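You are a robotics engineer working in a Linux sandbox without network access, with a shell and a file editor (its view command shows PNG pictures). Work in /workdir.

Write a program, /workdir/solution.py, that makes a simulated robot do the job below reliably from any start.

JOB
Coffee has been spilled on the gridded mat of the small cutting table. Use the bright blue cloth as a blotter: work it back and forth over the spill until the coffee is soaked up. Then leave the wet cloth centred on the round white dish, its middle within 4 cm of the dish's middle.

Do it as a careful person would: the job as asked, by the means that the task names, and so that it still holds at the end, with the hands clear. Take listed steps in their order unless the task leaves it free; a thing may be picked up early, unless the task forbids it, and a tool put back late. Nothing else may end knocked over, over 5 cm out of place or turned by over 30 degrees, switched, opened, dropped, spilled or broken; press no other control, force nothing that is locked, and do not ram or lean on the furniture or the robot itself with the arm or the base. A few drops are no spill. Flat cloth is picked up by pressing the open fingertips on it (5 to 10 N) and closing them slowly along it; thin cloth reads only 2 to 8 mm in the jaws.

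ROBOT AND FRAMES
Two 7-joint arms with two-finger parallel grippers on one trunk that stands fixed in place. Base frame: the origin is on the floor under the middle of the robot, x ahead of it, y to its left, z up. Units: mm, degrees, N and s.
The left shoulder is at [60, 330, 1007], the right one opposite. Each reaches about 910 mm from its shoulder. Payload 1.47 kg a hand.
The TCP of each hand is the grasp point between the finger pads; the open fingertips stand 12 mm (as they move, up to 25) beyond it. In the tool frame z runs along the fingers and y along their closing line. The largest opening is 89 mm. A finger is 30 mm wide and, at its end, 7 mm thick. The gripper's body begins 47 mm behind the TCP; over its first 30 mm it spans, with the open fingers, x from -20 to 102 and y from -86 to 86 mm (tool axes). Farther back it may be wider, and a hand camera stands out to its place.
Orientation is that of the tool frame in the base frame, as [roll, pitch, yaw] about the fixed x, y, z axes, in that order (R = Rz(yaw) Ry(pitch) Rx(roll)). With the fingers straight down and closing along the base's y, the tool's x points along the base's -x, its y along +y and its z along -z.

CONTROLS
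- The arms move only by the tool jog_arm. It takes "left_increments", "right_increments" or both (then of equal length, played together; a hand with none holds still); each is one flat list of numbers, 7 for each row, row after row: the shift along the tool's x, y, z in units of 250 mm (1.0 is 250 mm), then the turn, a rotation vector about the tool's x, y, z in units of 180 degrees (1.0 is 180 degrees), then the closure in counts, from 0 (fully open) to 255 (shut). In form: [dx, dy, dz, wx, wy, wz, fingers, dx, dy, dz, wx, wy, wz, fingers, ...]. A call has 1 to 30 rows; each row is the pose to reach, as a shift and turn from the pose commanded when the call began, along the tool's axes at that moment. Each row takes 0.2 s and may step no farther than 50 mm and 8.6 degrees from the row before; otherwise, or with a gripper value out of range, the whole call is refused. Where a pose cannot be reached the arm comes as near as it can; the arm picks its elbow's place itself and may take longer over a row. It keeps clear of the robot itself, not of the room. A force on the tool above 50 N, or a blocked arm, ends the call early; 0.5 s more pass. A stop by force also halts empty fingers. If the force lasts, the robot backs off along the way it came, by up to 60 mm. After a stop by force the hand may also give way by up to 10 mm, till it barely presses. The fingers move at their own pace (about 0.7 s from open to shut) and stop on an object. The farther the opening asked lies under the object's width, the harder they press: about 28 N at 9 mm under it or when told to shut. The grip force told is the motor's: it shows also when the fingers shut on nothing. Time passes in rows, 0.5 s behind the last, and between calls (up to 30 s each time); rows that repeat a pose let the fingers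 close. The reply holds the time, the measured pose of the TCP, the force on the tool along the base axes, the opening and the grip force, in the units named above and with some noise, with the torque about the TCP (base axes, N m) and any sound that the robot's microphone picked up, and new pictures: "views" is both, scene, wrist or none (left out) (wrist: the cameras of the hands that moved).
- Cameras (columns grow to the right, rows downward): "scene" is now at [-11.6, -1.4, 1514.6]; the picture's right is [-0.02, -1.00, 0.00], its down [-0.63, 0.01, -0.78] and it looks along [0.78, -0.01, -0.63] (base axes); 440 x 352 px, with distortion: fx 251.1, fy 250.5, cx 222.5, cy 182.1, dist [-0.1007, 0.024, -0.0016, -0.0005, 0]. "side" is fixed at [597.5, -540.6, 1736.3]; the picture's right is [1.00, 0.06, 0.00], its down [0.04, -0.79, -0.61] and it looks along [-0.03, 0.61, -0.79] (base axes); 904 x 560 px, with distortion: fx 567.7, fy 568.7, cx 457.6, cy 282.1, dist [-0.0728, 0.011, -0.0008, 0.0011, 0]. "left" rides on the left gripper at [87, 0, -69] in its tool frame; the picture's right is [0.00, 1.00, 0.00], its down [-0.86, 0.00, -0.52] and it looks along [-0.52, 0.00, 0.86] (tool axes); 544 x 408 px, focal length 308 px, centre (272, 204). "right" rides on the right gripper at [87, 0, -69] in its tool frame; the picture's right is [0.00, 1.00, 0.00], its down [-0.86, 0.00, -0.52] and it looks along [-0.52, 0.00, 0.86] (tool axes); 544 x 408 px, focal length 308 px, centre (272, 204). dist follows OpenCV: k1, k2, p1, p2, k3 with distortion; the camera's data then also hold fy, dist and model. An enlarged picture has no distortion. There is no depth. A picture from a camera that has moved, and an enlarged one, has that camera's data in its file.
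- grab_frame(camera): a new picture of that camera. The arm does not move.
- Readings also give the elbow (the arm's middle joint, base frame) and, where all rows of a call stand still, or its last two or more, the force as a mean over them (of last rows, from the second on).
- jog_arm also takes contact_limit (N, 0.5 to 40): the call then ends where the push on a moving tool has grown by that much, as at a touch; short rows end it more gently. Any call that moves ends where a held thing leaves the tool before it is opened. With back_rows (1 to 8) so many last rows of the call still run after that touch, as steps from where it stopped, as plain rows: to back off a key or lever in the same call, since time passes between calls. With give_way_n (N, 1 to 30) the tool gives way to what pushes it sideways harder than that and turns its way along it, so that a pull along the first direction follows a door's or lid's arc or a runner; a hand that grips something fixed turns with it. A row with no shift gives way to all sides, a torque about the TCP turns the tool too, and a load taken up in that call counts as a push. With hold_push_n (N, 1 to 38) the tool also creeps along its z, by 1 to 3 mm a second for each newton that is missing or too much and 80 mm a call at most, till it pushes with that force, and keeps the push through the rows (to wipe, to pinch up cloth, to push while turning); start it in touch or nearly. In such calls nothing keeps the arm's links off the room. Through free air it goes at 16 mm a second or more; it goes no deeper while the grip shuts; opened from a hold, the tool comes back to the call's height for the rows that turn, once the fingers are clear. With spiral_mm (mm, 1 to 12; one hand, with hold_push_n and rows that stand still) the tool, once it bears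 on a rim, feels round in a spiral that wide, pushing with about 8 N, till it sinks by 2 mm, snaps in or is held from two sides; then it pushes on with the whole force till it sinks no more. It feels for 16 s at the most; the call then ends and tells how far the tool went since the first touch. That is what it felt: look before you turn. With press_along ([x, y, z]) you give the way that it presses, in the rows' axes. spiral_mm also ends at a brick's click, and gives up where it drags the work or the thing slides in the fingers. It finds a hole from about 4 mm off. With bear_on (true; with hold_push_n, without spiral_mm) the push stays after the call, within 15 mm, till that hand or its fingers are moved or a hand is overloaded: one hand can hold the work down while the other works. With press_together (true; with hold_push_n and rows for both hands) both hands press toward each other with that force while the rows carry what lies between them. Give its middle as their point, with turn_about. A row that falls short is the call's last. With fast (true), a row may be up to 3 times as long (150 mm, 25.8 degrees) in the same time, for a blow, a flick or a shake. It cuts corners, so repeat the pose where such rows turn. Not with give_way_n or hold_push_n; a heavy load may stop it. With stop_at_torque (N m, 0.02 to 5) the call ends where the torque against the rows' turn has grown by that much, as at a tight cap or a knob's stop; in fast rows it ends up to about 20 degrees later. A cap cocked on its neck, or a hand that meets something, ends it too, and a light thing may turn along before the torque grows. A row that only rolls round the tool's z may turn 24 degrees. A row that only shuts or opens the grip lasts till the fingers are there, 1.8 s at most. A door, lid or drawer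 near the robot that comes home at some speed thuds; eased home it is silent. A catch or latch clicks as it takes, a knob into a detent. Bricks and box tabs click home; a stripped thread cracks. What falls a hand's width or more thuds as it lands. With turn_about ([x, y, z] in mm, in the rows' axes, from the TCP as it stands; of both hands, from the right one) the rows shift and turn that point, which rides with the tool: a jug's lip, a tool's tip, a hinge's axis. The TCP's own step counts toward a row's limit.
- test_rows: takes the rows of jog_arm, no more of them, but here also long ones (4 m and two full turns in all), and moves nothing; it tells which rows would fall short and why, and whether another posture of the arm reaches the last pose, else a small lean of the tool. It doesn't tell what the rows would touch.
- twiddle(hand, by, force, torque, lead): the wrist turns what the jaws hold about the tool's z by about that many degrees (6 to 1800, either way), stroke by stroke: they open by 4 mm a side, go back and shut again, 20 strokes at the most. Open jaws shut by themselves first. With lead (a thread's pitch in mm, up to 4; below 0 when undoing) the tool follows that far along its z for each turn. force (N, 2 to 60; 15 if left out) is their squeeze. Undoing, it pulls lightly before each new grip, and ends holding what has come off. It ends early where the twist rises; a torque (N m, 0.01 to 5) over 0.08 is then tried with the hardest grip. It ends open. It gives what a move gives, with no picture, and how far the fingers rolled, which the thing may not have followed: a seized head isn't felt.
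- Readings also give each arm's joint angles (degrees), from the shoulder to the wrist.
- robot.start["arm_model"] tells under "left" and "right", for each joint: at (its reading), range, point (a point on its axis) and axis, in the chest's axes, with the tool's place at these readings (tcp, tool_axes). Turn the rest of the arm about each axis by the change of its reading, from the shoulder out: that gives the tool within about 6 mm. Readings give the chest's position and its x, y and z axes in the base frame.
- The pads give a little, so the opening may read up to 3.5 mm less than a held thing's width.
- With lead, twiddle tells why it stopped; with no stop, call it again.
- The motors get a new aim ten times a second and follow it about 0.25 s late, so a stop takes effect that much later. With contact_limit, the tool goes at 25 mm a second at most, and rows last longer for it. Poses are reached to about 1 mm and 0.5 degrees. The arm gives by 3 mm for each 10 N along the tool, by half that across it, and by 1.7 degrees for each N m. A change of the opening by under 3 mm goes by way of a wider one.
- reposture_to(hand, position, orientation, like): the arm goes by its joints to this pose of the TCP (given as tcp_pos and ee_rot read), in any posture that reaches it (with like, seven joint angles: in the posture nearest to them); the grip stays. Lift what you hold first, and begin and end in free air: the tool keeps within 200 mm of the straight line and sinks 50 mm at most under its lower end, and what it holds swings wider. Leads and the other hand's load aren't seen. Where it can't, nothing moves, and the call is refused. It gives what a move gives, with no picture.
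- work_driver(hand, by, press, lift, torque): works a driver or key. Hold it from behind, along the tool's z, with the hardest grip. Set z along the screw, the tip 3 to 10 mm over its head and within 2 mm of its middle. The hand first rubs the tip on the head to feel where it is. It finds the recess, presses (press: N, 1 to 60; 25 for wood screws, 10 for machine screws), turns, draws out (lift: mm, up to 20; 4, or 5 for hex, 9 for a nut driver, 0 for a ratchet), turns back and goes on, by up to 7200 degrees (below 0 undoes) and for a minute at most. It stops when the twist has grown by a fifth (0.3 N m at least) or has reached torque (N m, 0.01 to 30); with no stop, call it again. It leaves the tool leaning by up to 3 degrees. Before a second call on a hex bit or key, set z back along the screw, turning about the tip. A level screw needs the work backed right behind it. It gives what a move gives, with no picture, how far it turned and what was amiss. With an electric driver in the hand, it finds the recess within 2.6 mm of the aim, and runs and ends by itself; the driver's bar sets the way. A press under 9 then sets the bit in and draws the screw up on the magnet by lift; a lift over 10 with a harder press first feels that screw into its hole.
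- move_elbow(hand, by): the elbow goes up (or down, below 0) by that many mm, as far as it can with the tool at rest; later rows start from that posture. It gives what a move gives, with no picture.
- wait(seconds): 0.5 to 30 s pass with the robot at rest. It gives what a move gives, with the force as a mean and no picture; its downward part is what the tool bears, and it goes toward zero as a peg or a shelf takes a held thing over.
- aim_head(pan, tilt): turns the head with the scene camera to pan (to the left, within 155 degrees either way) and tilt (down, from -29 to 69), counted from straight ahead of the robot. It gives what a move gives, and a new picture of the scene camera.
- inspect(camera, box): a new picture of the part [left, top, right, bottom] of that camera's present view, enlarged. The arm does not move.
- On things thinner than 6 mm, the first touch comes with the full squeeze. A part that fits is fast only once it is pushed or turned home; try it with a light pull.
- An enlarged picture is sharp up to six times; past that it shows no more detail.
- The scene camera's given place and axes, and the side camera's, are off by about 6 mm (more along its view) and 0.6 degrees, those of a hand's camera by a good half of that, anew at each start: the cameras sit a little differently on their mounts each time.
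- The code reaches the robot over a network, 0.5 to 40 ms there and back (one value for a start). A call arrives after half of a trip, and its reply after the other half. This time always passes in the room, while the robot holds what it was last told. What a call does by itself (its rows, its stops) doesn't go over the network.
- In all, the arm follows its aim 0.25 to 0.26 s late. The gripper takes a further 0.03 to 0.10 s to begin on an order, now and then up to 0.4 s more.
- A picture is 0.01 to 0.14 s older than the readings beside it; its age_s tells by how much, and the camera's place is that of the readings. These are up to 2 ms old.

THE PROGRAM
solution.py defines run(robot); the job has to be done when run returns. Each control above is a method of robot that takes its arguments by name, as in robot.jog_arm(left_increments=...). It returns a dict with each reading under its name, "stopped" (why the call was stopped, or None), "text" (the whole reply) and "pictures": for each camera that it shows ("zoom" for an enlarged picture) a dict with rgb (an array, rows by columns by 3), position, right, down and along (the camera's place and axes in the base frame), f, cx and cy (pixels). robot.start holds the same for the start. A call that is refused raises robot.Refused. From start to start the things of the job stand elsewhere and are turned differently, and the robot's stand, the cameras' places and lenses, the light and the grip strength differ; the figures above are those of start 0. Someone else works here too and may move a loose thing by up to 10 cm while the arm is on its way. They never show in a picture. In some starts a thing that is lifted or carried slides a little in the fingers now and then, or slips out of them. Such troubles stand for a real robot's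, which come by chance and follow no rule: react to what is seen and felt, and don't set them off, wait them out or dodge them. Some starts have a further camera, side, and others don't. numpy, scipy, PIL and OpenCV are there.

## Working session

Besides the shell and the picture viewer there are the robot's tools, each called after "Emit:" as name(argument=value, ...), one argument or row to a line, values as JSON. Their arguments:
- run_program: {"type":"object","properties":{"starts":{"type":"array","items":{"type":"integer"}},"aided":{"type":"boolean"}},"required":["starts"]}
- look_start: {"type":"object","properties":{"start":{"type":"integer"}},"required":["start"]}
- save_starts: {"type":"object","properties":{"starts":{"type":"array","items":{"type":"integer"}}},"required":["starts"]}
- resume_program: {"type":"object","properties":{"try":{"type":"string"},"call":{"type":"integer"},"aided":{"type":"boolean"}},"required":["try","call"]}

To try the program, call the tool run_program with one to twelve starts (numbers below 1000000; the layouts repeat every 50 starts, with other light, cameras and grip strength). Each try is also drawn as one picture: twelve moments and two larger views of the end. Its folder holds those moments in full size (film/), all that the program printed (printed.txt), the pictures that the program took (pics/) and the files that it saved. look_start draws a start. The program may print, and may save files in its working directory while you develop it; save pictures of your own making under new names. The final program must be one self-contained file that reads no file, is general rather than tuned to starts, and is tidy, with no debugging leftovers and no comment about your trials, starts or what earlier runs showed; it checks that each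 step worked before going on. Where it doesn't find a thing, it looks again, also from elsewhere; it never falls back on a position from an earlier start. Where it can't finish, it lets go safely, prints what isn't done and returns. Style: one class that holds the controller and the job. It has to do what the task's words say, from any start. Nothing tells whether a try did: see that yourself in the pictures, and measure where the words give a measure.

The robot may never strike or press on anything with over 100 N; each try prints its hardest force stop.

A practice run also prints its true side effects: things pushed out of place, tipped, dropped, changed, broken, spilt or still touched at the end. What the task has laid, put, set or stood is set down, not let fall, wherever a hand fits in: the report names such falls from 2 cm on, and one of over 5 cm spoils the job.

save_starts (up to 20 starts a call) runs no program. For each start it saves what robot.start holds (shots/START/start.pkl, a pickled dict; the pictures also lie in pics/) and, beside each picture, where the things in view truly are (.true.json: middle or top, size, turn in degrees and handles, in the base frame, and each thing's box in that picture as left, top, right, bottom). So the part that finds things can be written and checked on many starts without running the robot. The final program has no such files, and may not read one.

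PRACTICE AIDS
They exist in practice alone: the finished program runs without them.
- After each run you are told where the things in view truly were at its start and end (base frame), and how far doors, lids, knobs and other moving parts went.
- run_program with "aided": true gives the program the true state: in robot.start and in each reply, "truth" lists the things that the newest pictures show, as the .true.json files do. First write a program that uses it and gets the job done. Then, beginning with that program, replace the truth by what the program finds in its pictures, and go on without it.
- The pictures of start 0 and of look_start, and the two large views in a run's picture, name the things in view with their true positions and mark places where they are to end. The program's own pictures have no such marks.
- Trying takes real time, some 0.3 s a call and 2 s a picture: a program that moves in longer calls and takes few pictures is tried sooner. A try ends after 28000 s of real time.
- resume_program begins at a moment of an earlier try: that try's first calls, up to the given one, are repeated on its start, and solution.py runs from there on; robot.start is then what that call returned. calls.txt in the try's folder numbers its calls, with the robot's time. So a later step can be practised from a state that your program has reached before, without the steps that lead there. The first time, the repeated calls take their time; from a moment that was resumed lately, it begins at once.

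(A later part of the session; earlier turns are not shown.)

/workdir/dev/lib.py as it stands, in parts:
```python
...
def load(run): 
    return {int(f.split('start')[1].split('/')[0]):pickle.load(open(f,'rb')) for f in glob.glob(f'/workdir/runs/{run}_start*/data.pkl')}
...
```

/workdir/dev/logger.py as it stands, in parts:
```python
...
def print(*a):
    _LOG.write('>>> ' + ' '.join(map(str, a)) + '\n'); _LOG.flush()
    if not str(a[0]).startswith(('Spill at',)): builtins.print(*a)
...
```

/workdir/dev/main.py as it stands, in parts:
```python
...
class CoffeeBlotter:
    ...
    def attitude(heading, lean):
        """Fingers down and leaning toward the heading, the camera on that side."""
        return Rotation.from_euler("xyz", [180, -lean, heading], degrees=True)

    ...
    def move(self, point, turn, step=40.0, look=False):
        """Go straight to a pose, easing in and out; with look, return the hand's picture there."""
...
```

View /workdir/runs/020_start514/film.png

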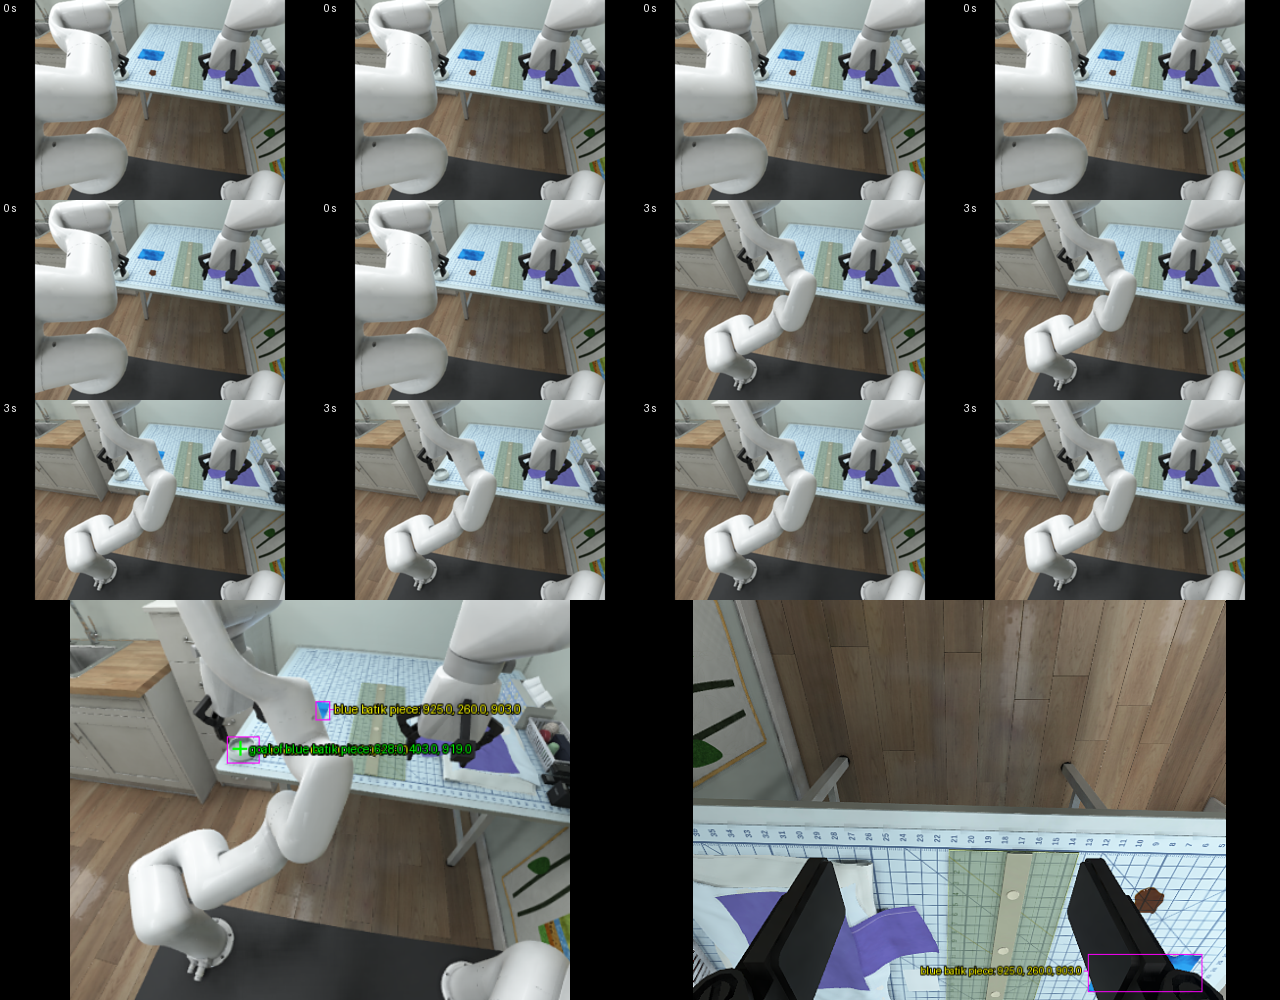

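Emit:
save_starts(
  starts=[1000,1001,1002,1003,1004,1005,1006,1007,1008,1009,1010,1011,1012,1013,1014,1015,1016,1017,1018,1019],
)

```text
shots/1000: start.pkl, pics/000_scene.true.json, pics/000_right.true.json, pics/000_left.true.json, pics/000_side.true.json
shots/1001: start.pkl, pics/000_scene.true.json, pics/000_right.true.json, pics/000_left.true.json, pics/000_side.true.json
shots/1002: start.pkl, pics/000_scene.true.json, pics/000_right.true.json, pics/000_left.true.json, pics/000_side.true.json
shots/1003: start.pkl, pics/000_scene.true.json, pics/000_right.true.json, pics/000_left.true.json, pics/000_side.true.json
shots/1004: start.pkl, pics/000_scene.true.json, pics/000_right.true.json, pics/000_left.true.json, pics/000_side.true.json
shots/1005: start.pkl, pics/000_scene.true.json, pics/000_right.true.json, pics/000_left.true.json, pics/000_side.true.json
shots/1006: start.pkl, pics/000_scene.true.json, pics/000_right.true.json, pics/000_left.true.json, pics/000_side.true.json
shots/1007: start.pkl, pics/000_scene.true.json, pics/000_right.true.json, pics/000_left.true.json, pics/000_side.true.json
shots/1008: start.pkl, pics/000_scene.true.json, pics/000_right.true.json, pics/000_left.true.json, pics/000_side.true.json
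shots/1009: start.pkl, pics/000_scene.true.json, pics/000_right.true.json, pics/000_left.true.json, pics/000_side.true.json
shots/1010: start.pkl, pics/000_scene.true.json, pics/000_right.true.json, pics/000_left.true.json, pics/000_side.true.json
shots/1011: start.pkl, pics/000_scene.true.json, pics/000_right.true.json, pics/000_left.true.json, pics/000_side.true.json
shots/1012: start.pkl, pics/000_scene.true.json, pics/000_right.true.json, pics/000_left.true.json, pics/000_side.true.json
shots/1013: start.pkl, pics/000_scene.true.json, pics/000_right.true.json, pics/000_left.true.json, pics/000_side.true.json
shots/1014: start.pkl, pics/000_scene.true.json, pics/000_right.true.json, pics/000_left.true.json, pics/000_side.true.json
shots/1015: start.pkl, pics/000_scene.true.json, pics/000_right.true.json, pics/000_left.true.json, pics/000_side.true.json
shots/1016: start.pkl, pics/000_scene.true.json, pics/000_right.true.json, pics/000_left.true.json, pics/000_side.true.json
shots/1017: start.pkl, pics/000_scene.true.json, pics/000_right.true.json, pics/000_left.true.json, pics/000_side.true.json
shots/1018: start.pkl, pics/000_scene.true.json, pics/000_right.true.json, pics/000_left.true.json, pics/000_side.true.json
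shots/1019: start.pkl, pics/000_scene.true.json, pics/000_right.true.json, pics/000_left.true.json, pics/000_side.true.json
```

Emit:
save_starts(
  starts=[1050,1051,1052,1053,1054,1055,1056,1057,1058,1059,1060,1061,1062,1063,1064,1065,1066,1067,1068,1069],
)

```text
shots/1050: start.pkl, pics/000_scene.true.json, pics/000_right.true.json, pics/000_left.true.json, pics/000_side.true.json
shots/1051: start.pkl, pics/000_scene.true.json, pics/000_right.true.json, pics/000_left.true.json, pics/000_side.true.json
shots/1052: start.pkl, pics/000_scene.true.json, pics/000_right.true.json, pics/000_left.true.json, pics/000_side.true.json
shots/1053: start.pkl, pics/000_scene.true.json, pics/000_right.true.json, pics/000_left.true.json, pics/000_side.true.json
shots/1054: start.pkl, pics/000_scene.true.json, pics/000_right.true.json, pics/000_left.true.json, pics/000_side.true.json
shots/1055: start.pkl, pics/000_scene.true.json, pics/000_right.true.json, pics/000_left.true.json, pics/000_side.true.json
shots/1056: start.pkl, pics/000_scene.true.json, pics/000_right.true.json, pics/000_left.true.json, pics/000_side.true.json
shots/1057: start.pkl, pics/000_scene.true.json, pics/000_right.true.json, pics/000_left.true.json, pics/000_side.true.json
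shots/1058: start.pkl, pics/000_scene.true.json, pics/000_right.true.json, pics/000_left.true.json, pics/000_side.true.json
shots/1059: start.pkl, pics/000_scene.true.json, pics/000_right.true.json, pics/000_left.true.json, pics/000_side.true.json
shots/1060: start.pkl, pics/000_scene.true.json, pics/000_right.true.json, pics/000_left.true.json, pics/000_side.true.json
shots/1061: start.pkl, pics/000_scene.true.json, pics/000_right.true.json, pics/000_left.true.json, pics/000_side.true.json
shots/1062: start.pkl, pics/000_scene.true.json, pics/000_right.true.json, pics/000_left.true.json, pics/000_side.true.json
shots/1063: start.pkl, pics/000_scene.true.json, pics/000_right.true.json, pics/000_left.true.json, pics/000_side.true.json
shots/1064: start.pkl, pics/000_scene.true.json, pics/000_right.true.json, pics/000_left.true.json, pics/000_side.true.json
shots/1065: start.pkl, pics/000_scene.true.json, pics/000_right.true.json, pics/000_left.true.json, pics/000_side.true.json
shots/1066: start.pkl, pics/000_scene.true.json, pics/000_right.true.json, pics/000_left.true.json, pics/000_side.true.json
shots/1067: start.pkl, pics/000_scene.true.json, pics/000_right.true.json, pics/000_left.true.json, pics/000_side.true.json
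shots/1068: start.pkl, pics/000_scene.true.json, pics/000_right.true.json, pics/000_left.true.json, pics/000_side.true.json
shots/1069: start.pkl, pics/000_scene.true.json, pics/000_right.true.json, pics/000_left.true.json, pics/000_side.true.json
```

Emit:
save_starts(
  starts=[1100,1101,1102,1103,1104,1105,1106,1107,1108,1109,1110,1111,1112,1113,1114,1115,1116,1117,1118,1119],
)

```text
shots/1100: start.pkl, pics/000_scene.true.json, pics/000_right.true.json, pics/000_left.true.json, pics/000_side.true.json
shots/1101: start.pkl, pics/000_scene.true.json, pics/000_right.true.json, pics/000_left.true.json, pics/000_side.true.json
shots/1102: start.pkl, pics/000_scene.true.json, pics/000_right.true.json, pics/000_left.true.json, pics/000_side.true.json
shots/1103: start.pkl, pics/000_scene.true.json, pics/000_right.true.json, pics/000_left.true.json, pics/000_side.true.json
shots/1104: start.pkl, pics/000_scene.true.json, pics/000_right.true.json, pics/000_left.true.json, pics/000_side.true.json
shots/1105: start.pkl, pics/000_scene.true.json, pics/000_right.true.json, pics/000_left.true.json, pics/000_side.true.json
shots/1106: start.pkl, pics/000_scene.true.json, pics/000_right.true.json, pics/000_left.true.json, pics/000_side.true.json
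shots/1107: start.pkl, pics/000_scene.true.json, pics/000_right.true.json, pics/000_left.true.json, pics/000_side.true.json
shots/1108: start.pkl, pics/000_scene.true.json, pics/000_right.true.json, pics/000_left.true.json, pics/000_side.true.json
shots/1109: start.pkl, pics/000_scene.true.json, pics/000_right.true.json, pics/000_left.true.json, pics/000_side.true.json
shots/1110: start.pkl, pics/000_scene.true.json, pics/000_right.true.json, pics/000_left.true.json, pics/000_side.true.json
shots/1111: start.pkl, pics/000_scene.true.json, pics/000_right.true.json, pics/000_left.true.json, pics/000_side.true.json
shots/1112: start.pkl, pics/000_scene.true.json, pics/000_right.true.json, pics/000_left.true.json, pics/000_side.true.json
shots/1113: start.pkl, pics/000_scene.true.json, pics/000_right.true.json, pics/000_left.true.json, pics/000_side.true.json
shots/1114: start.pkl, pics/000_scene.true.json, pics/000_right.true.json, pics/000_left.true.json, pics/000_side.true.json
shots/1115: start.pkl, pics/000_scene.true.json, pics/000_right.true.json, pics/000_left.true.json, pics/000_side.true.json
shots/1116: start.pkl, pics/000_scene.true.json, pics/000_right.true.json, pics/000_left.true.json, pics/000_side.true.json
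shots/1117: start.pkl, pics/000_scene.true.json, pics/000_right.true.json, pics/000_left.true.json, pics/000_side.true.json
shots/1118: start.pkl, pics/000_scene.true.json, pics/000_right.true.json, pics/000_left.true.json, pics/000_side.true.json
shots/1119: start.pkl, pics/000_scene.true.json, pics/000_right.true.json, pics/000_left.true.json, pics/000_side.true.json
```

Emit:
save_starts(
  starts=[1150,1151,1152,1153,1154,1155,1156,1157,1158,1159,1160,1161,1162,1163,1164,1165,1166,1167,1168,1169],
)

```text
shots/1150: start.pkl, pics/000_scene.true.json, pics/000_right.true.json, pics/000_left.true.json, pics/000_side.true.json
shots/1151: start.pkl, pics/000_scene.true.json, pics/000_right.true.json, pics/000_left.true.json, pics/000_side.true.json
shots/1152: start.pkl, pics/000_scene.true.json, pics/000_right.true.json, pics/000_left.true.json, pics/000_side.true.json
shots/1153: start.pkl, pics/000_scene.true.json, pics/000_right.true.json, pics/000_left.true.json, pics/000_side.true.json
shots/1154: start.pkl, pics/000_scene.true.json, pics/000_right.true.json, pics/000_left.true.json, pics/000_side.true.json
shots/1155: start.pkl, pics/000_scene.true.json, pics/000_right.true.json, pics/000_left.true.json, pics/000_side.true.json
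shots/1156: start.pkl, pics/000_scene.true.json, pics/000_right.true.json, pics/000_left.true.json, pics/000_side.true.json
shots/1157: start.pkl, pics/000_scene.true.json, pics/000_right.true.json, pics/000_left.true.json, pics/000_side.true.json
shots/1158: start.pkl, pics/000_scene.true.json, pics/000_right.true.json, pics/000_left.true.json, pics/000_side.true.json
shots/1159: start.pkl, pics/000_scene.true.json, pics/000_right.true.json, pics/000_left.true.json, pics/000_side.true.json
shots/1160: start.pkl, pics/000_scene.true.json, pics/000_right.true.json, pics/000_left.true.json, pics/000_side.true.json
shots/1161: start.pkl, pics/000_scene.true.json, pics/000_right.true.json, pics/000_left.true.json, pics/000_side.true.json
shots/1162: start.pkl, pics/000_scene.true.json, pics/000_right.true.json, pics/000_left.true.json, pics/000_side.true.json
shots/1163: start.pkl, pics/000_scene.true.json, pics/000_right.true.json, pics/000_left.true.json, pics/000_side.true.json
shots/1164: start.pkl, pics/000_scene.true.json, pics/000_right.true.json, pics/000_left.true.json, pics/000_side.true.json
shots/1165: start.pkl, pics/000_scene.true.json, pics/000_right.true.json, pics/000_left.true.json, pics/000_side.true.json
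shots/1166: start.pkl, pics/000_scene.true.json, pics/000_right.true.json, pics/000_left.true.json, pics/000_side.true.json
shots/1167: start.pkl, pics/000_scene.true.json, pics/000_right.true.json, pics/000_left.true.json, pics/000_side.true.json
shots/1168: start.pkl, pics/000_scene.true.json, pics/000_right.true.json, pics/000_left.true.json, pics/000_side.true.json
shots/1169: start.pkl, pics/000_scene.true.json, pics/000_right.true.json, pics/000_left.true.json, pics/000_side.true.json
```

Emit:
save_starts(
  starts=[1214,1264,1314,1364,1414,1464,1514,1564,1614,1664,1714,1764,1814,1864,1914,1964,2014,2064,2114,2164],
)

```text
shots/1214: start.pkl, pics/000_scene.true.json, pics/000_right.true.json, pics/000_left.true.json, pics/000_side.true.json
shots/1264: start.pkl, pics/000_scene.true.json, pics/000_right.true.json, pics/000_left.true.json, pics/000_side.true.json
shots/1314: start.pkl, pics/000_scene.true.json, pics/000_right.true.json, pics/000_left.true.json, pics/000_side.true.json
shots/1364: start.pkl, pics/000_scene.true.json, pics/000_right.true.json, pics/000_left.true.json, pics/000_side.true.json
shots/1414: start.pkl, pics/000_scene.true.json, pics/000_right.true.json, pics/000_left.true.json, pics/000_side.true.json
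shots/1464: start.pkl, pics/000_scene.true.json, pics/000_right.true.json, pics/000_left.true.json, pics/000_side.true.json
shots/1514: start.pkl, pics/000_scene.true.json, pics/000_right.true.json, pics/000_left.true.json, pics/000_side.true.json
shots/1564: start.pkl, pics/000_scene.true.json, pics/000_right.true.json, pics/000_left.true.json, pics/000_side.true.json
shots/1614: start.pkl, pics/000_scene.true.json, pics/000_right.true.json, pics/000_left.true.json, pics/000_side.true.json
shots/1664: start.pkl, pics/000_scene.true.json, pics/000_right.true.json, pics/000_left.true.json, pics/000_side.true.json
shots/1714: start.pkl, pics/000_scene.true.json, pics/000_right.true.json, pics/000_left.true.json, pics/000_side.true.json
shots/1764: start.pkl, pics/000_scene.true.json, pics/000_right.true.json, pics/000_left.true.json, pics/000_side.true.json
shots/1814: start.pkl, pics/000_scene.true.json, pics/000_right.true.json, pics/000_left.true.json, pics/000_side.true.json
shots/1864: start.pkl, pics/000_scene.true.json, pics/000_right.true.json, pics/000_left.true.json, pics/000_side.true.json
shots/1914: start.pkl, pics/000_scene.true.json, pics/000_right.true.json, pics/000_left.true.json, pics/000_side.true.json
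shots/1964: start.pkl, pics/000_scene.true.json, pics/000_right.true.json, pics/000_left.true.json, pics/000_side.true.json
shots/2014: start.pkl, pics/000_scene.true.json, pics/000_right.true.json, pics/000_left.true.json, pics/000_side.true.json
shots/2064: start.pkl, pics/000_scene.true.json, pics/000_right.true.json, pics/000_left.true.json, pics/000_side.true.json
shots/2114: start.pkl, pics/000_scene.true.json, pics/000_right.true.json, pics/000_left.true.json, pics/000_side.true.json
shots/2164: start.pkl, pics/000_scene.true.json, pics/000_right.true.json, pics/000_left.true.json, pics/000_side.true.json
```

```bash
cd /workdir; cat > dev/t10.py <<'E'
import pickle,glob,numpy as np
R=[]
for f in glob.glob('shots/*/start.pkl'):
    k=int(f.split('/')[1]); s=pickle.load(open(f,'rb'))
    R.append((k,s['left_tcp_pos'],s['left_joint angles'],s['left_elbow'],s['right_tcp_pos'],s['right_joint angles'],s['right_elbow'],s['head pan, tilt'],s['left_ee_rot'],s['right_ee_rot'],s['chest position']))
R.sort()
print(len(R))
for i,n in enumerate(['ltcp','lq','lel','rtcp','rq','rel','head'],1):
    a=np.array([r[i] for r in R]); print(n,a.min(0),np.median(a,0),a.max(0))
print('chest',np.array([r[10] for r in R]).min(0),np.array([r[10] for r in R]).max(0))
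for r in R:
    if r[2][0]<40 or r[2][0]>95 or r[5][0]<40 or r[5][0]>95 or r[2][6]>-120 or r[5][6]>-120: print(r[:8])
print('layout 14')
for r in R:
    if r[0]%50==14: print(r[:3])
E
python3 dev/t10.py
```

```text
201
ltcp [ 311.   114.9 1113.2] [ 351.2  180.5 1166.3] [ 497.7  300.9 1219.7]
lq [ -66.   -57.5  -59.1   92.2  -51.4   89.3 -153.5] [  64.   -29.8  -23.9  107.8  -11.8   99.5 -140.2] [112.9 -13.5  42.5 121.   28.3 112.2 153.7]
lel [  -3.5  155.4 1190.6] [  37.5  430.1 1284.3] [ 190.7  546.7 1303.7]
rtcp [ 317.5 -187.8 1110.8] [ 370.1 -127.5 1165.3] [ 502.5  -44.  1219.5]
rq [   8.2  -32.   -28.4   81.6  -14.1   86.2 -149.2] [  57.3  -19.   -19.   101.7   -6.    96.3 -140.9] [  71.     6.9   22.7  115.7    1.6  106.7 -133.4]
rel [  27.3 -447.6 1281. ] [  50.2 -378.2 1300.2] [ 137.4 -293.9 1307.7]
head [-8.9 23.7] [ 4. 41.] [16.6 56.6]
chest [-2.0000e-01 -2.0000e-01  1.0068e+03] [3.0000e-01 2.0000e-01 1.0073e+03]
(8, [386.8, 253.7, 1117.7], [99.5, -56.5, -45.4, 113.8, -38.7, 108.3, -123.8], [131.7, 546.7, 1198.0], [371.6, -123.5, 1163.9], [58.1, -18.4, -19.0, 101.8, -5.9, 95.6, -140.5], [51.4, -374.9, 1298.6], [5.0, 37.6])
(16, [405.5, 223.8, 1188.8], [84.0, -29.9, -43.8, 97.1, -20.9, 104.5, -141.2], [83.9, 445.4, 1278.7], [383.3, -80.4, 1198.1], [34.0, -8.1, 3.2, 87.3, 0.5, 100.8, -142.7], [67.8, -320.8, 1303.7], [-0.9, 46.2])
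(257, [372.7, 274.4, 1165.0], [84.7, -46.1, -39.8, 107.7, -29.0, 108.4, -135.2], [75.7, 513.6, 1240.1], [457.3, -70.8, 1162.2], [25.3, 2.6, 8.2, 81.6, -0.4, 95.8, -146.5], [115.7, -293.9, 1295.6], [0.9, 40.8])
(307, [335.3, 202.3, 1142.4], [60.0, -35.2, -22.2, 116.3, -12.6, 96.6, -140.0], [12.8, 451.8, 1275.5], [386.0, -67.1, 1171.1], [34.3, -8.1, 4.1, 92.0, 0.6, 96.1, -141.6], [66.3, -322.4, 1302.7], [3.0, 48.2])
(316, [351.2, 173.0, 1141.7], [54.1, -28.1, -17.9, 113.0, -8.4, 94.0, -142.4], [18.3, 418.0, 1285.2], [381.1, -89.8, 1218.0], [33.2, -7.7, 3.2, 83.3, 0.4, 104.4, -143.6], [68.0, -321.6, 1302.6], [2.2, 30.3])
(366, [347.2, 181.3, 1149.0], [55.2, -29.4, -18.8, 112.5, -9.2, 95.7, -142.2], [19.7, 423.0, 1287.1], [379.2, -98.5, 1217.0], [37.3, -9.1, -1.1, 84.9, -0.2, 104.2, -143.8], [67.8, -326.8, 1303.7], [3.7, 49.4])
(514, [395.3, 300.3, 1134.5], [-66.0, -43.4, 42.5, 112.0, 28.3, 101.4, 153.7], [19.9, 155.4, 1245.0], [370.4, -127.2, 1187.6], [58.2, -17.3, -19.2, 96.8, -5.7, 99.6, -141.1], [50.3, -372.1, 1299.4], [9.4, 51.7])
(1000, [338.7, 196.7, 1154.2], [60.2, -33.2, -22.0, 113.2, -12.0, 97.9, -140.2], [19.6, 444.1, 1280.0], [382.2, -85.4, 1211.0], [33.5, -7.8, 3.3, 84.6, 0.5, 103.1, -143.2], [68.2, -320.0, 1302.1], [5.7, 50.9])
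(1007, [330.8, 210.0, 1173.8], [68.2, -36.5, -25.9, 110.2, -15.4, 103.0, -136.6], [28.9, 468.0, 1269.6], [384.3, -75.3, 1190.7], [34.3, -8.0, 3.4, 88.4, 0.5, 99.5, -142.2], [67.3, -322.1, 1303.6], [3.2, 53.8])
(1014, [373.5, 274.0, 1132.6], [65.9, -39.6, -34.6, 115.7, -21.4, 98.0, -145.2], [24.3, 484.0, 1261.8], [317.5, -44.0, 1214.1], [38.6, -11.3, 7.7, 87.5, 1.6, 103.7, -133.4], [49.2, -330.1, 1306.4], [14.8, 39.1])
(1018, [352.7, 170.5, 1138.0], [58.1, -28.6, -20.6, 113.5, -9.7, 93.5, -140.8], [26.3, 419.9, 1287.8], [384.3, -75.3, 1125.6], [38.8, -11.7, -0.5, 103.3, -0.1, 88.4, -141.7], [54.6, -334.9, 1302.4], [0.6, 36.0])
(1107, [380.9, 262.5, 1146.0], [76.5, -40.6, -38.9, 111.2, -24.6, 101.4, -140.2], [55.4, 492.2, 1254.4], [384.1, -75.8, 1165.3], [36.1, -9.8, 1.8, 94.7, 0.3, 95.1, -142.1], [61.3, -329.2, 1302.0], [-1.8, 45.7])
(1116, [345.4, 184.7, 1143.1], [54.1, -30.4, -18.3, 114.2, -9.2, 94.8, -142.6], [12.4, 427.0, 1283.2], [383.3, -80.6, 1207.2], [33.1, -7.3, 4.0, 84.9, 0.5, 102.5, -142.8], [70.0, -318.9, 1305.3], [13.6, 52.2])
(1118, [405.5, 223.4, 1124.3], [85.5, -37.1, -45.4, 110.8, -25.6, 96.5, -136.6], [84.4, 479.0, 1262.1], [382.8, -83.2, 1200.2], [33.9, -8.3, 3.1, 87.2, 0.5, 101.2, -142.9], [66.3, -322.0, 1306.5], [12.7, 51.6])
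(1160, [353.3, 169.0, 1197.0], [74.8, -27.4, -30.1, 99.8, -13.8, 104.0, -135.8], [60.2, 429.4, 1288.2], [380.6, -92.0, 1204.3], [37.6, -9.4, -0.9, 87.5, -0.1, 101.9, -143.3], [63.1, -327.9, 1307.7], [-1.9, 32.4])
(1168, [346.4, 182.4, 1186.7], [68.2, -29.5, -26.1, 104.1, -12.9, 102.6, -137.8], [42.5, 433.0, 1283.4], [382.6, -83.8, 1169.2], [38.3, -10.8, -0.8, 95.0, -0.2, 95.7, -142.5], [58.2, -333.9, 1305.2], [6.9, 30.6])
(1214, [343.4, 188.4, 1198.0], [59.5, -27.8, -21.0, 102.2, -9.9, 103.8, -141.7], [31.4, 420.1, 1290.0], [386.4, -63.1, 1149.7], [34.7, -8.8, 4.0, 96.4, 0.6, 92.5, -141.2], [62.2, -321.2, 1302.8], [13.6, 43.6])
(1314, [346.9, 181.9, 1206.4], [46.9, -24.2, -13.0, 99.6, -5.5, 104.0, -146.4], [17.9, 391.8, 1297.0], [381.2, -89.6, 1218.4], [33.1, -7.6, 3.3, 83.1, 0.4, 104.5, -143.5], [68.8, -321.3, 1304.0], [3.1, 48.5])
(1364, [331.8, 208.2, 1198.6], [58.2, -31.5, -20.4, 104.5, -10.8, 105.1, -142.2], [18.3, 435.2, 1283.2], [384.7, -73.7, 1122.9], [39.2, -11.6, -0.8, 103.6, -0.2, 88.0, -141.5], [54.8, -336.2, 1306.1], [10.7, 41.0])
(1414, [328.1, 214.0, 1174.8], [58.3, -34.8, -20.7, 110.7, -11.9, 102.1, -141.5], [8.5, 448.3, 1277.3], [502.5, -86.5, 1114.1], [8.2, 6.9, 22.7, 85.1, -2.7, 88.6, -149.2], [137.4, -298.3, 1293.2], [3.2, 30.9])
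(1714, [364.7, 285.0, 1133.4], [65.8, -42.4, -34.2, 116.7, -22.6, 99.5, -144.8], [21.4, 493.8, 1253.3], [386.7, -62.7, 1187.5], [34.9, -6.3, 3.9, 87.3, 0.4, 99.0, -141.1], [73.9, -315.5, 1305.7], [9.5, 39.8])
(1814, [497.7, 300.9, 1114.3], [112.9, -57.5, -59.1, 95.6, -51.4, 112.2, -134.3], [190.7, 528.4, 1190.6], [381.9, -86.7, 1199.4], [35.3, -8.9, 1.6, 87.9, 0.2, 101.0, -143.1], [64.6, -324.5, 1302.2], [0.8, 40.1])
(1864, [380.9, 262.8, 1123.3], [84.4, -47.4, -42.1, 115.2, -30.4, 101.8, -133.9], [75.5, 522.6, 1234.7], [457.8, -68.3, 1144.9], [26.4, 1.8, 7.2, 85.5, -0.2, 92.7, -146.5], [112.1, -298.9, 1297.5], [16.6, 31.5])
(2064, [374.5, 272.0, 1136.9], [50.0, -33.5, -26.0, 115.3, -14.1, 95.3, -153.5], [-0.8, 438.8, 1277.8], [381.8, -87.4, 1197.1], [35.6, -9.3, 1.2, 88.7, 0.2, 100.6, -143.1], [62.1, -326.4, 1304.9], [3.0, 29.0])
layout 14
(14, [367.3, 281.5, 1144.4], [70.0, -42.4, -35.5, 113.9, -23.6, 101.7, -142.9])
(264, [331.5, 208.7, 1159.5], [57.8, -34.8, -20.7, 113.5, -11.8, 99.4, -141.3])
(314, [374.3, 272.5, 1129.6], [66.4, -39.7, -34.9, 116.1, -21.6, 97.6, -144.8])
(364, [314.7, 233.0, 1178.5], [58.1, -38.5, -20.5, 111.9, -13.0, 104.4, -141.5])
(414, [340.4, 194.0, 1142.3], [56.7, -32.7, -20.1, 115.4, -10.8, 95.7, -141.5])
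(514, [395.3, 300.3, 1134.5], [-66.0, -43.4, 42.5, 112.0, 28.3, 101.4, 153.7])
(1014, [373.5, 274.0, 1132.6], [65.9, -39.6, -34.6, 115.7, -21.4, 98.0, -145.2])
(1064, [327.1, 215.3, 1211.0], [71.6, -34.7, -26.8, 101.8, -15.7, 109.3, -136.3])
(1114, [347.6, 180.0, 1158.0], [68.2, -31.4, -26.6, 110.2, -13.6, 98.2, -136.9])
(1164, [379.2, 265.3, 1115.2], [72.5, -41.8, -38.3, 117.8, -24.6, 96.6, -141.0])
(1214, [343.4, 188.4, 1198.0], [59.5, -27.8, -21.0, 102.2, -9.9, 103.8, -141.7])
(1264, [335.0, 203.0, 1208.5], [58.3, -29.5, -20.3, 101.5, -10.3, 106.2, -142.5])
(1314, [346.9, 181.9, 1206.4], [46.9, -24.2, -13.0, 99.6, -5.5, 104.0, -146.4])
(1364, [331.8, 208.2, 1198.6], [58.2, -31.5, -20.4, 104.5, -10.8, 105.1, -142.2])
(1414, [328.1, 214.0, 1174.8], [58.3, -34.8, -20.7, 110.7, -11.9, 102.1, -141.5])
(1464, [321.4, 224.0, 1219.7], [73.9, -36.2, -27.3, 100.5, -16.9, 111.7, -135.1])
(1514, [331.2, 209.1, 1193.5], [67.5, -34.2, -25.2, 105.5, -14.4, 105.6, -137.8])
(1564, [348.5, 178.9, 1190.1], [68.2, -28.5, -26.2, 102.8, -12.5, 102.8, -138.0])
(1614, [324.8, 219.0, 1183.5], [79.9, -41.3, -30.3, 108.3, -20.4, 107.7, -130.3])
(1664, [331.9, 208.1, 1191.1], [58.4, -32.2, -20.5, 106.2, -11.1, 104.0, -141.9])
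(1714, [364.7, 285.0, 1133.4], [65.8, -42.4, -34.2, 116.7, -22.6, 99.5, -144.8])
(1764, [334.5, 203.6, 1145.7], [59.8, -35.2, -22.0, 115.8, -12.6, 97.2, -140.1])
(1814, [497.7, 300.9, 1114.3], [112.9, -57.5, -59.1, 95.6, -51.4, 112.2, -134.3])
(1864, [380.9, 262.8, 1123.3], [84.4, -47.4, -42.1, 115.2, -30.4, 101.8, -133.9])
(1914, [321.2, 224.2, 1208.0], [58.7, -33.8, -20.5, 103.9, -11.8, 107.8, -142.2])
(1964, [311.0, 237.7, 1199.7], [57.3, -37.3, -19.7, 107.5, -12.4, 107.7, -142.5])
(2014, [320.2, 225.5, 1194.7], [58.8, -35.5, -20.6, 107.3, -12.3, 106.0, -141.7])
(2064, [374.5, 272.0, 1136.9], [50.0, -33.5, -26.0, 115.3, -14.1, 95.3, -153.5])
(2114, [312.3, 236.1, 1164.6], [66.8, -42.8, -24.7, 115.0, -17.0, 104.4, -136.2])
(2164, [318.2, 228.4, 1216.2], [74.0, -37.7, -27.1, 101.9, -17.4, 111.7, -134.7])
```

```bash
cd /workdir; cp dev/main.py dev/main_v2.py; python3 - <<'E'
s=open('dev/main.py').read()
s+='''

def run(robot):
    j=CoffeeBlotter(robot)
    def show(t): print(t, j.state['clock'], j.state['left_tcp_pos'], j.state['left_ee_rot'], j.state['left_joint angles'], j.state['left_elbow'], j.state['stopped'])
    show('start')
    j.move([420, 230, 1200], j.attitude(-90, 0)); show('way')
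    for x,y,z,l in j.LOOKOUTS[:2]:
        j.move([x,y,z], j.attitude(0,l)); show('look')
'''
open('solution.py','w').write(s)
E
```

```text
(no output)
```

Emit:
run_program(
  starts=[1001,1814,1414,2064],
  aided=true,
)

```text
start 1001: the program ran to its end; ended at 11 s after 3 calls; force stops 0; side effects: none; picture: runs/027_start1001/film.png
truly, at the start (base frame, mm): blue batik piece middle [875.0, 210.0, 903.0]; pin dish middle [731.0, 289.0, 919.0], turned -126.0 degrees
truly, at the end (base frame, mm): blue batik piece middle [875.0, 210.0, 903.0]; pin dish middle [731.0, 289.0, 919.0], turned -126.0 degrees; green quilting ruler middle [842.0, -100.0, 905.0], turned 178.0 degrees
start 0.0 [358.1, 158.6, 1141.8] [180.0, 0.0, -180.0] [51.6, -25.2, -15.6, 111.3, -6.6, 93.0, -143.0] [20.4, 401.0, 1294.3] None
way 4.8 [420.2, 230.2, 1200.6] [-180.0, 0.1, -89.8] [32.2, -15.0, -13.0, 93.1, -3.5, 101.5, -70.8] [44.2, 354.8, 1302.6] None
look 9.5 [570.3, 199.2, 1220.0] [179.8, -44.9, 0.0] [10.4, -19.0, 6.6, 114.3, -14.8, 42.1, 24.5] [14.3, 332.7, 1298.3] None
look 11.2 [679.7, 150.0, 1199.5] [-179.8, -32.1, -0.3] [12.0, 12.8, 9.0, 75.2, -14.4, 62.3, 23.3] [169.9, 299.4, 1278.5] None

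start 1814: the program ran to its end; ended at 11 s after 3 calls; force stops 0; side effects: none; picture: runs/027_start1814/film.png
truly, at the start (base frame, mm): blue batik piece middle [925.0, 260.0, 903.0]; pin dish middle [628.0, 403.0, 919.0], turned 172.0 degrees
truly, at the end (base frame, mm): blue batik piece middle [925.0, 260.0, 903.0]; pin dish middle [628.0, 403.0, 919.0], turned 172.0 degrees; green quilting ruler middle [892.0, -50.0, 905.0], turned 178.0 degrees
start 0.0 [497.7, 300.9, 1114.3] [180.0, 0.0, 180.0] [112.9, -57.5, -59.1, 95.6, -51.4, 112.2, -134.3] [190.7, 528.4, 1190.6] None
way 4.6 [420.8, 231.1, 1200.5] [-179.8, 0.2, -89.9] [96.0, -32.7, -50.5, 91.6, -26.4, 108.6, -48.5] [114.8, 454.5, 1270.8] None
look 9.3 [568.9, 198.9, 1219.3] [179.9, -44.7, -0.2] [66.5, -24.9, -37.0, 112.1, -43.2, 52.0, 42.8] [54.1, 422.9, 1288.8] None
look 11.0 [681.5, 150.1, 1200.3] [179.6, -32.0, 0.5] [60.1, 18.9, -52.7, 74.6, 9.1, 62.1, 11.6] [158.1, 242.0, 1273.0] None

start 1414: the program ran to its end; ended at 11 s after 3 calls; force stops 0; side effects: none; picture: runs/027_start1414/film.png
truly, at the start (base frame, mm): blue batik piece middle [925.0, 260.0, 903.0]; pin dish middle [628.0, 403.0, 919.0], turned 172.0 degrees; small purple piece middle [795.0, -260.0, 913.0]; green quilting ruler middle [892.0, -50.0, 905.0], turned 178.0 degrees
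truly, at the end (base frame, mm): blue batik piece middle [925.0, 260.0, 903.0]; pin dish middle [628.0, 403.0, 919.0], turned 172.0 degrees; small purple piece middle [795.0, -260.0, 913.0]; green quilting ruler middle [892.0, -50.0, 905.0], turned 178.0 degrees
start 0.0 [328.1, 214.0, 1174.8] [180.0, 0.0, -180.0] [58.3, -34.8, -20.7, 110.7, -11.9, 102.1, -141.5] [8.5, 448.3, 1277.3] None
way 4.8 [419.6, 229.9, 1200.5] [179.9, -0.1, -90.2] [37.8, -15.4, -17.4, 93.1, -4.5, 101.7, -70.0] [45.1, 357.7, 1304.4] None
look 9.5 [570.5, 199.9, 1219.2] [-179.6, -45.3, -0.2] [14.8, -18.9, 2.9, 114.5, -18.0, 42.1, 26.6] [16.5, 338.9, 1302.0] None
look 11.2 [681.1, 150.8, 1198.9] [179.9, -31.8, 0.2] [16.0, 13.2, 4.0, 74.5, -12.6, 62.6, 22.7] [171.9, 295.3, 1279.3] None

start 2064: the program ran to its end; ended at 11 s after 3 calls; force stops 0; side effects: none; picture: runs/027_start2064/film.png
truly, at the start (base frame, mm): blue batik piece middle [925.0, 260.0, 903.0]; pin dish middle [628.0, 403.0, 919.0], turned 172.0 degrees
truly, at the end (base frame, mm): blue batik piece middle [925.0, 260.0, 903.0]; pin dish middle [628.0, 403.0, 919.0], turned 172.0 degrees; green quilting ruler middle [892.0, -50.0, 905.0], turned 178.0 degrees
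start 0.0 [374.5, 272.0, 1136.9] [-180.0, 0.0, 180.0] [50.0, -33.5, -26.0, 115.3, -14.1, 95.3, -153.5] [-0.8, 438.8, 1277.8] None
way 4.8 [419.9, 230.1, 1199.0] [179.9, 0.1, -90.1] [33.8, -15.2, -14.2, 93.5, -3.8, 101.4, -70.8] [43.2, 356.4, 1301.8] None
look 9.5 [570.6, 200.4, 1221.3] [179.7, -45.0, 0.2] [11.8, -18.9, 5.2, 114.1, -15.6, 42.3, 25.1] [15.0, 332.2, 1301.3] None
look 11.2 [681.7, 148.4, 1198.0] [-180.0, -32.1, 0.1] [13.4, 13.2, 7.5, 74.8, -14.0, 62.2, 23.6] [174.4, 295.5, 1282.5] None
```

```bash
cd /workdir; python3 - <<'E'
s=open('dev/main.py').read()
s+='''

def run(robot):
    j=CoffeeBlotter(robot)
    def show(t): print(t, j.state['clock'], j.state['left_tcp_pos'], j.state['left_ee_rot'], j.state['left_joint angles'], j.state['left_elbow'], j.state['stopped'])
    show('start')
    try:
        j.state=robot.reposture_to(hand='left', position=[570,200,1220], orientation=[180,-45,0], like=[12,-19,5,114,-16,42,25])
        print(j.state['text'])
    except robot.Refused as e: print('refused', e)
    show('way')
    for x,y,z,l in j.LOOKOUTS[:2]:
        j.move([x,y,z], j.attitude(0,l)); show('look')
'''
open('solution.py','w').write(s)
E
```

```text
(no output)
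```

Emit:
run_program(
  starts=[514,1001,1814,1414],
  aided=true,
)

```text
start 514: the program ran to its end; ended at 6 s after 3 calls; force stops 0; side effects: none; picture: runs/028_start514/film.png
truly, at the start (base frame, mm): blue batik piece middle [925.0, 260.0, 903.0]; pin dish middle [628.0, 403.0, 919.0], turned 172.0 degrees
truly, at the end (base frame, mm): blue batik piece middle [925.0, 260.0, 903.0]; pin dish middle [628.0, 403.0, 919.0], turned 172.0 degrees; green quilting ruler middle [892.0, -50.0, 905.0], turned 178.0 degrees
start 0.0 [395.3, 300.3, 1134.5] [180.0, 0.0, 180.0] [-66.0, -43.4, 42.5, 112.0, 28.3, 101.4, 153.7] [19.9, 155.4, 1245.0] None
clock: 3.3
left_tcp_pos: [570.4, 199.4, 1220.4]
left_ee_rot: [180.0, -44.8, -0.1]
left_wrist_force: [0.4, -0.2, 0.2]
left_moment: [0.0, 0.02, 0.0]
left_grip_width: 88.8
left_grip_force: 0.0
left_joint angles: [11.3, -18.8, 5.8, 114.0, -15.3, 42.5, 24.7]
left_elbow: [17.4, 335.0, 1300.9]
right_tcp_pos: [370.3, -127.3, 1187.6]
right_ee_rot: [180.0, 0.0, 180.0]
right_wrist_force: [0.3, 0.6, 0.0]
right_moment: [-0.04, 0.01, -0.03]
right_grip_width: 88.9
right_grip_force: 0.1
right_joint angles: [58.2, -17.4, -19.2, 96.8, -5.7, 99.6, -141.0]
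right_elbow: [52.3, -372.4, 1299.3]
chest position: [-0.2, -0.0, 1007.1]
chest axes: [[1.0, 0.0, 0.0001], [0.0, 1.0, 0.0], [-0.0001, 0.0, 1.0]]
head pan, tilt: [9.4, 51.7]
way 3.3 [570.4, 199.4, 1220.4] [180.0, -44.8, -0.1] [11.3, -18.8, 5.8, 114.0, -15.3, 42.5, 24.7] [17.4, 335.0, 1300.9] None
look 4.2 [569.7, 200.0, 1219.7] [-179.9, -45.3, -0.1] [11.2, -19.2, 5.8, 114.8, -15.7, 41.7, 25.0] [13.5, 333.5, 1301.3] None
look 6.0 [679.4, 149.9, 1200.2] [-179.9, -31.8, -0.1] [12.8, 13.0, 8.1, 74.6, -14.0, 62.9, 23.3] [173.5, 297.4, 1278.6] None

start 1001: the program ran to its end; ended at 7 s after 3 calls; force stops 0; side effects: none; picture: runs/028_start1001/film.png
truly, at the start (base frame, mm): blue batik piece middle [875.0, 210.0, 903.0]; pin dish middle [731.0, 289.0, 919.0], turned -126.0 degrees
truly, at the end (base frame, mm): blue batik piece middle [875.0, 210.0, 903.0]; pin dish middle [731.0, 289.0, 919.0], turned -126.0 degrees; green quilting ruler middle [842.0, -100.0, 905.0], turned 178.0 degrees
start 0.0 [358.1, 158.6, 1141.8] [180.0, 0.0, -180.0] [51.6, -25.2, -15.6, 111.3, -6.6, 93.0, -143.0] [20.4, 401.0, 1294.3] None
clock: 4.3
left_tcp_pos: [569.7, 200.4, 1219.9]
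left_ee_rot: [-179.9, -44.9, -0.3]
left_wrist_force: [0.0, 0.2, 0.1]
left_moment: [-0.01, -0.03, -0.03]
left_grip_width: 88.5
left_grip_force: 0.1
left_joint angles: [11.2, -19.1, 5.8, 114.4, -15.3, 42.2, 24.6]
left_elbow: [13.2, 334.8, 1300.6]
right_tcp_pos: [367.0, -136.5, 1159.3]
right_ee_rot: [180.0, 0.0, 179.9]
right_wrist_force: [0.4, 0.5, 0.2]
right_moment: [0.0, 0.0, -0.01]
right_grip_width: 88.7
right_grip_force: 0.0
right_joint angles: [60.9, -21.4, -21.4, 104.6, -7.7, 95.3, -139.8]
right_elbow: [45.8, -391.8, 1298.6]
chest position: [-0.1, 0.0, 1007.1]
chest axes: [[1.0, 0.0, 0.0], [0.0, 1.0, 0.0], [0.0, 0.0, 1.0]]
head pan, tilt: [-4.6, 29.0]
way 4.3 [569.7, 200.4, 1219.9] [-179.9, -44.9, -0.3] [11.2, -19.1, 5.8, 114.4, -15.3, 42.2, 24.6] [13.2, 334.8, 1300.6] None
look 5.2 [570.6, 199.4, 1220.3] [-179.9, -44.9, 0.2] [11.0, -18.8, 6.2, 114.1, -15.8, 42.4, 25.5] [15.3, 333.7, 1298.3] None
look 7.0 [680.6, 149.9, 1199.8] [-180.0, -32.2, -0.1] [12.5, 12.9, 8.4, 75.0, -14.0, 62.2, 23.3] [170.9, 298.4, 1278.5] None

start 1814: the program ran to its end; ended at 6 s after 3 calls; force stops 0; side effects: none; picture: runs/028_start1814/film.png
truly, at the start (base frame, mm): blue batik piece middle [925.0, 260.0, 903.0]; pin dish middle [628.0, 403.0, 919.0], turned 172.0 degrees
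truly, at the end (base frame, mm): blue batik piece middle [925.0, 260.0, 903.0]; pin dish middle [628.0, 403.0, 919.0], turned 172.0 degrees; green quilting ruler middle [892.0, -50.0, 905.0], turned 178.0 degrees
start 0.0 [497.7, 300.9, 1114.3] [180.0, 0.0, 180.0] [112.9, -57.5, -59.1, 95.6, -51.4, 112.2, -134.3] [190.7, 528.4, 1190.6] None
clock: 3.9
left_tcp_pos: [569.8, 200.2, 1219.3]
left_ee_rot: [-179.9, -45.0, 0.0]
left_wrist_force: [0.1, 0.0, 0.7]
left_moment: [-0.01, -0.01, 0.0]
left_grip_width: 88.7
left_grip_force: 0.0
left_joint angles: [12.4, -19.0, 4.9, 114.4, -16.4, 42.2, 25.6]
left_elbow: [14.8, 334.5, 1299.8]
right_tcp_pos: [382.0, -86.7, 1199.4]
right_ee_rot: [180.0, 0.0, 180.0]
right_wrist_force: [0.7, 0.2, 0.1]
right_moment: [0.0, 0.02, 0.01]
right_grip_width: 88.9
right_grip_force: 0.1
right_joint angles: [35.3, -9.0, 1.6, 88.0, 0.2, 101.0, -143.1]
right_elbow: [64.6, -324.5, 1302.2]
chest position: [-0.1, -0.2, 1007.1]
chest axes: [[1.0, 0.0, 0.0], [0.0, 1.0, 0.0], [0.0, 0.0, 1.0]]
head pan, tilt: [0.8, 40.1]
way 3.9 [569.8, 200.2, 1219.3] [-179.9, -45.0, 0.0] [12.4, -19.0, 4.9, 114.4, -16.4, 42.2, 25.6] [14.8, 334.5, 1299.8] None
look 4.8 [570.8, 199.1, 1221.6] [-179.8, -45.0, -0.1] [12.4, -18.7, 5.0, 113.8, -16.4, 42.6, 25.6] [14.1, 336.9, 1299.8] None
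look 6.5 [680.4, 149.7, 1198.4] [180.0, -32.1, 0.0] [13.8, 12.8, 6.8, 75.3, -13.6, 62.1, 23.2] [170.1, 296.0, 1280.0] None

start 1414: the program ran to its end; ended at 7 s after 3 calls; force stops 0; side effects: none; picture: runs/028_start1414/film.png
truly, at the start (base frame, mm): blue batik piece middle [925.0, 260.0, 903.0]; pin dish middle [628.0, 403.0, 919.0], turned 172.0 degrees; small purple piece middle [795.0, -260.0, 913.0]; green quilting ruler middle [892.0, -50.0, 905.0], turned 178.0 degrees
truly, at the end (base frame, mm): blue batik piece middle [925.0, 260.0, 903.0]; pin dish middle [628.0, 403.0, 919.0], turned 172.0 degrees; small purple piece middle [795.0, -260.0, 913.0]; green quilting ruler middle [892.0, -50.0, 905.0], turned 178.0 degrees
start 0.0 [328.1, 214.0, 1174.8] [180.0, 0.0, -180.0] [58.3, -34.8, -20.7, 110.7, -11.9, 102.1, -141.5] [8.5, 448.3, 1277.3] None
clock: 4.0
left_tcp_pos: [570.3, 199.7, 1219.9]
left_ee_rot: [180.0, -44.8, 0.2]
left_wrist_force: [0.3, -0.2, -0.3]
left_moment: [-0.01, 0.01, 0.0]
left_grip_width: 88.8
left_grip_force: 0.1
left_joint angles: [13.4, -18.8, 4.1, 114.0, -16.7, 42.7, 25.9]
left_elbow: [15.1, 334.7, 1302.4]
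right_tcp_pos: [502.6, -86.3, 1114.0]
right_ee_rot: [180.0, 0.0, -180.0]
right_wrist_force: [0.4, -0.5, 0.2]
right_moment: [0.02, 0.01, 0.0]
right_grip_width: 88.9
right_grip_force: 0.0
right_joint angles: [8.2, 6.9, 22.7, 85.1, -2.7, 88.6, -149.1]
right_elbow: [137.4, -298.3, 1293.2]
chest position: [0.2, -0.1, 1007.1]
chest axes: [[1.0, 0.0, -0.0001], [0.0, 1.0, 0.0001], [0.0001, -0.0001, 1.0]]
head pan, tilt: [3.2, 30.9]
way 4.0 [570.3, 199.7, 1219.9] [180.0, -44.8, 0.2] [13.4, -18.8, 4.1, 114.0, -16.7, 42.7, 25.9] [15.1, 334.7, 1302.4] None
look 4.9 [569.7, 200.6, 1219.9] [-179.9, -45.3, -0.4] [13.5, -19.2, 3.8, 114.7, -16.6, 41.8, 25.3] [14.5, 337.9, 1302.0] None
look 6.6 [679.3, 149.8, 1199.0] [179.7, -31.9, 0.3] [14.8, 12.8, 5.6, 75.1, -13.0, 62.4, 23.1] [170.9, 296.3, 1280.3] None
```

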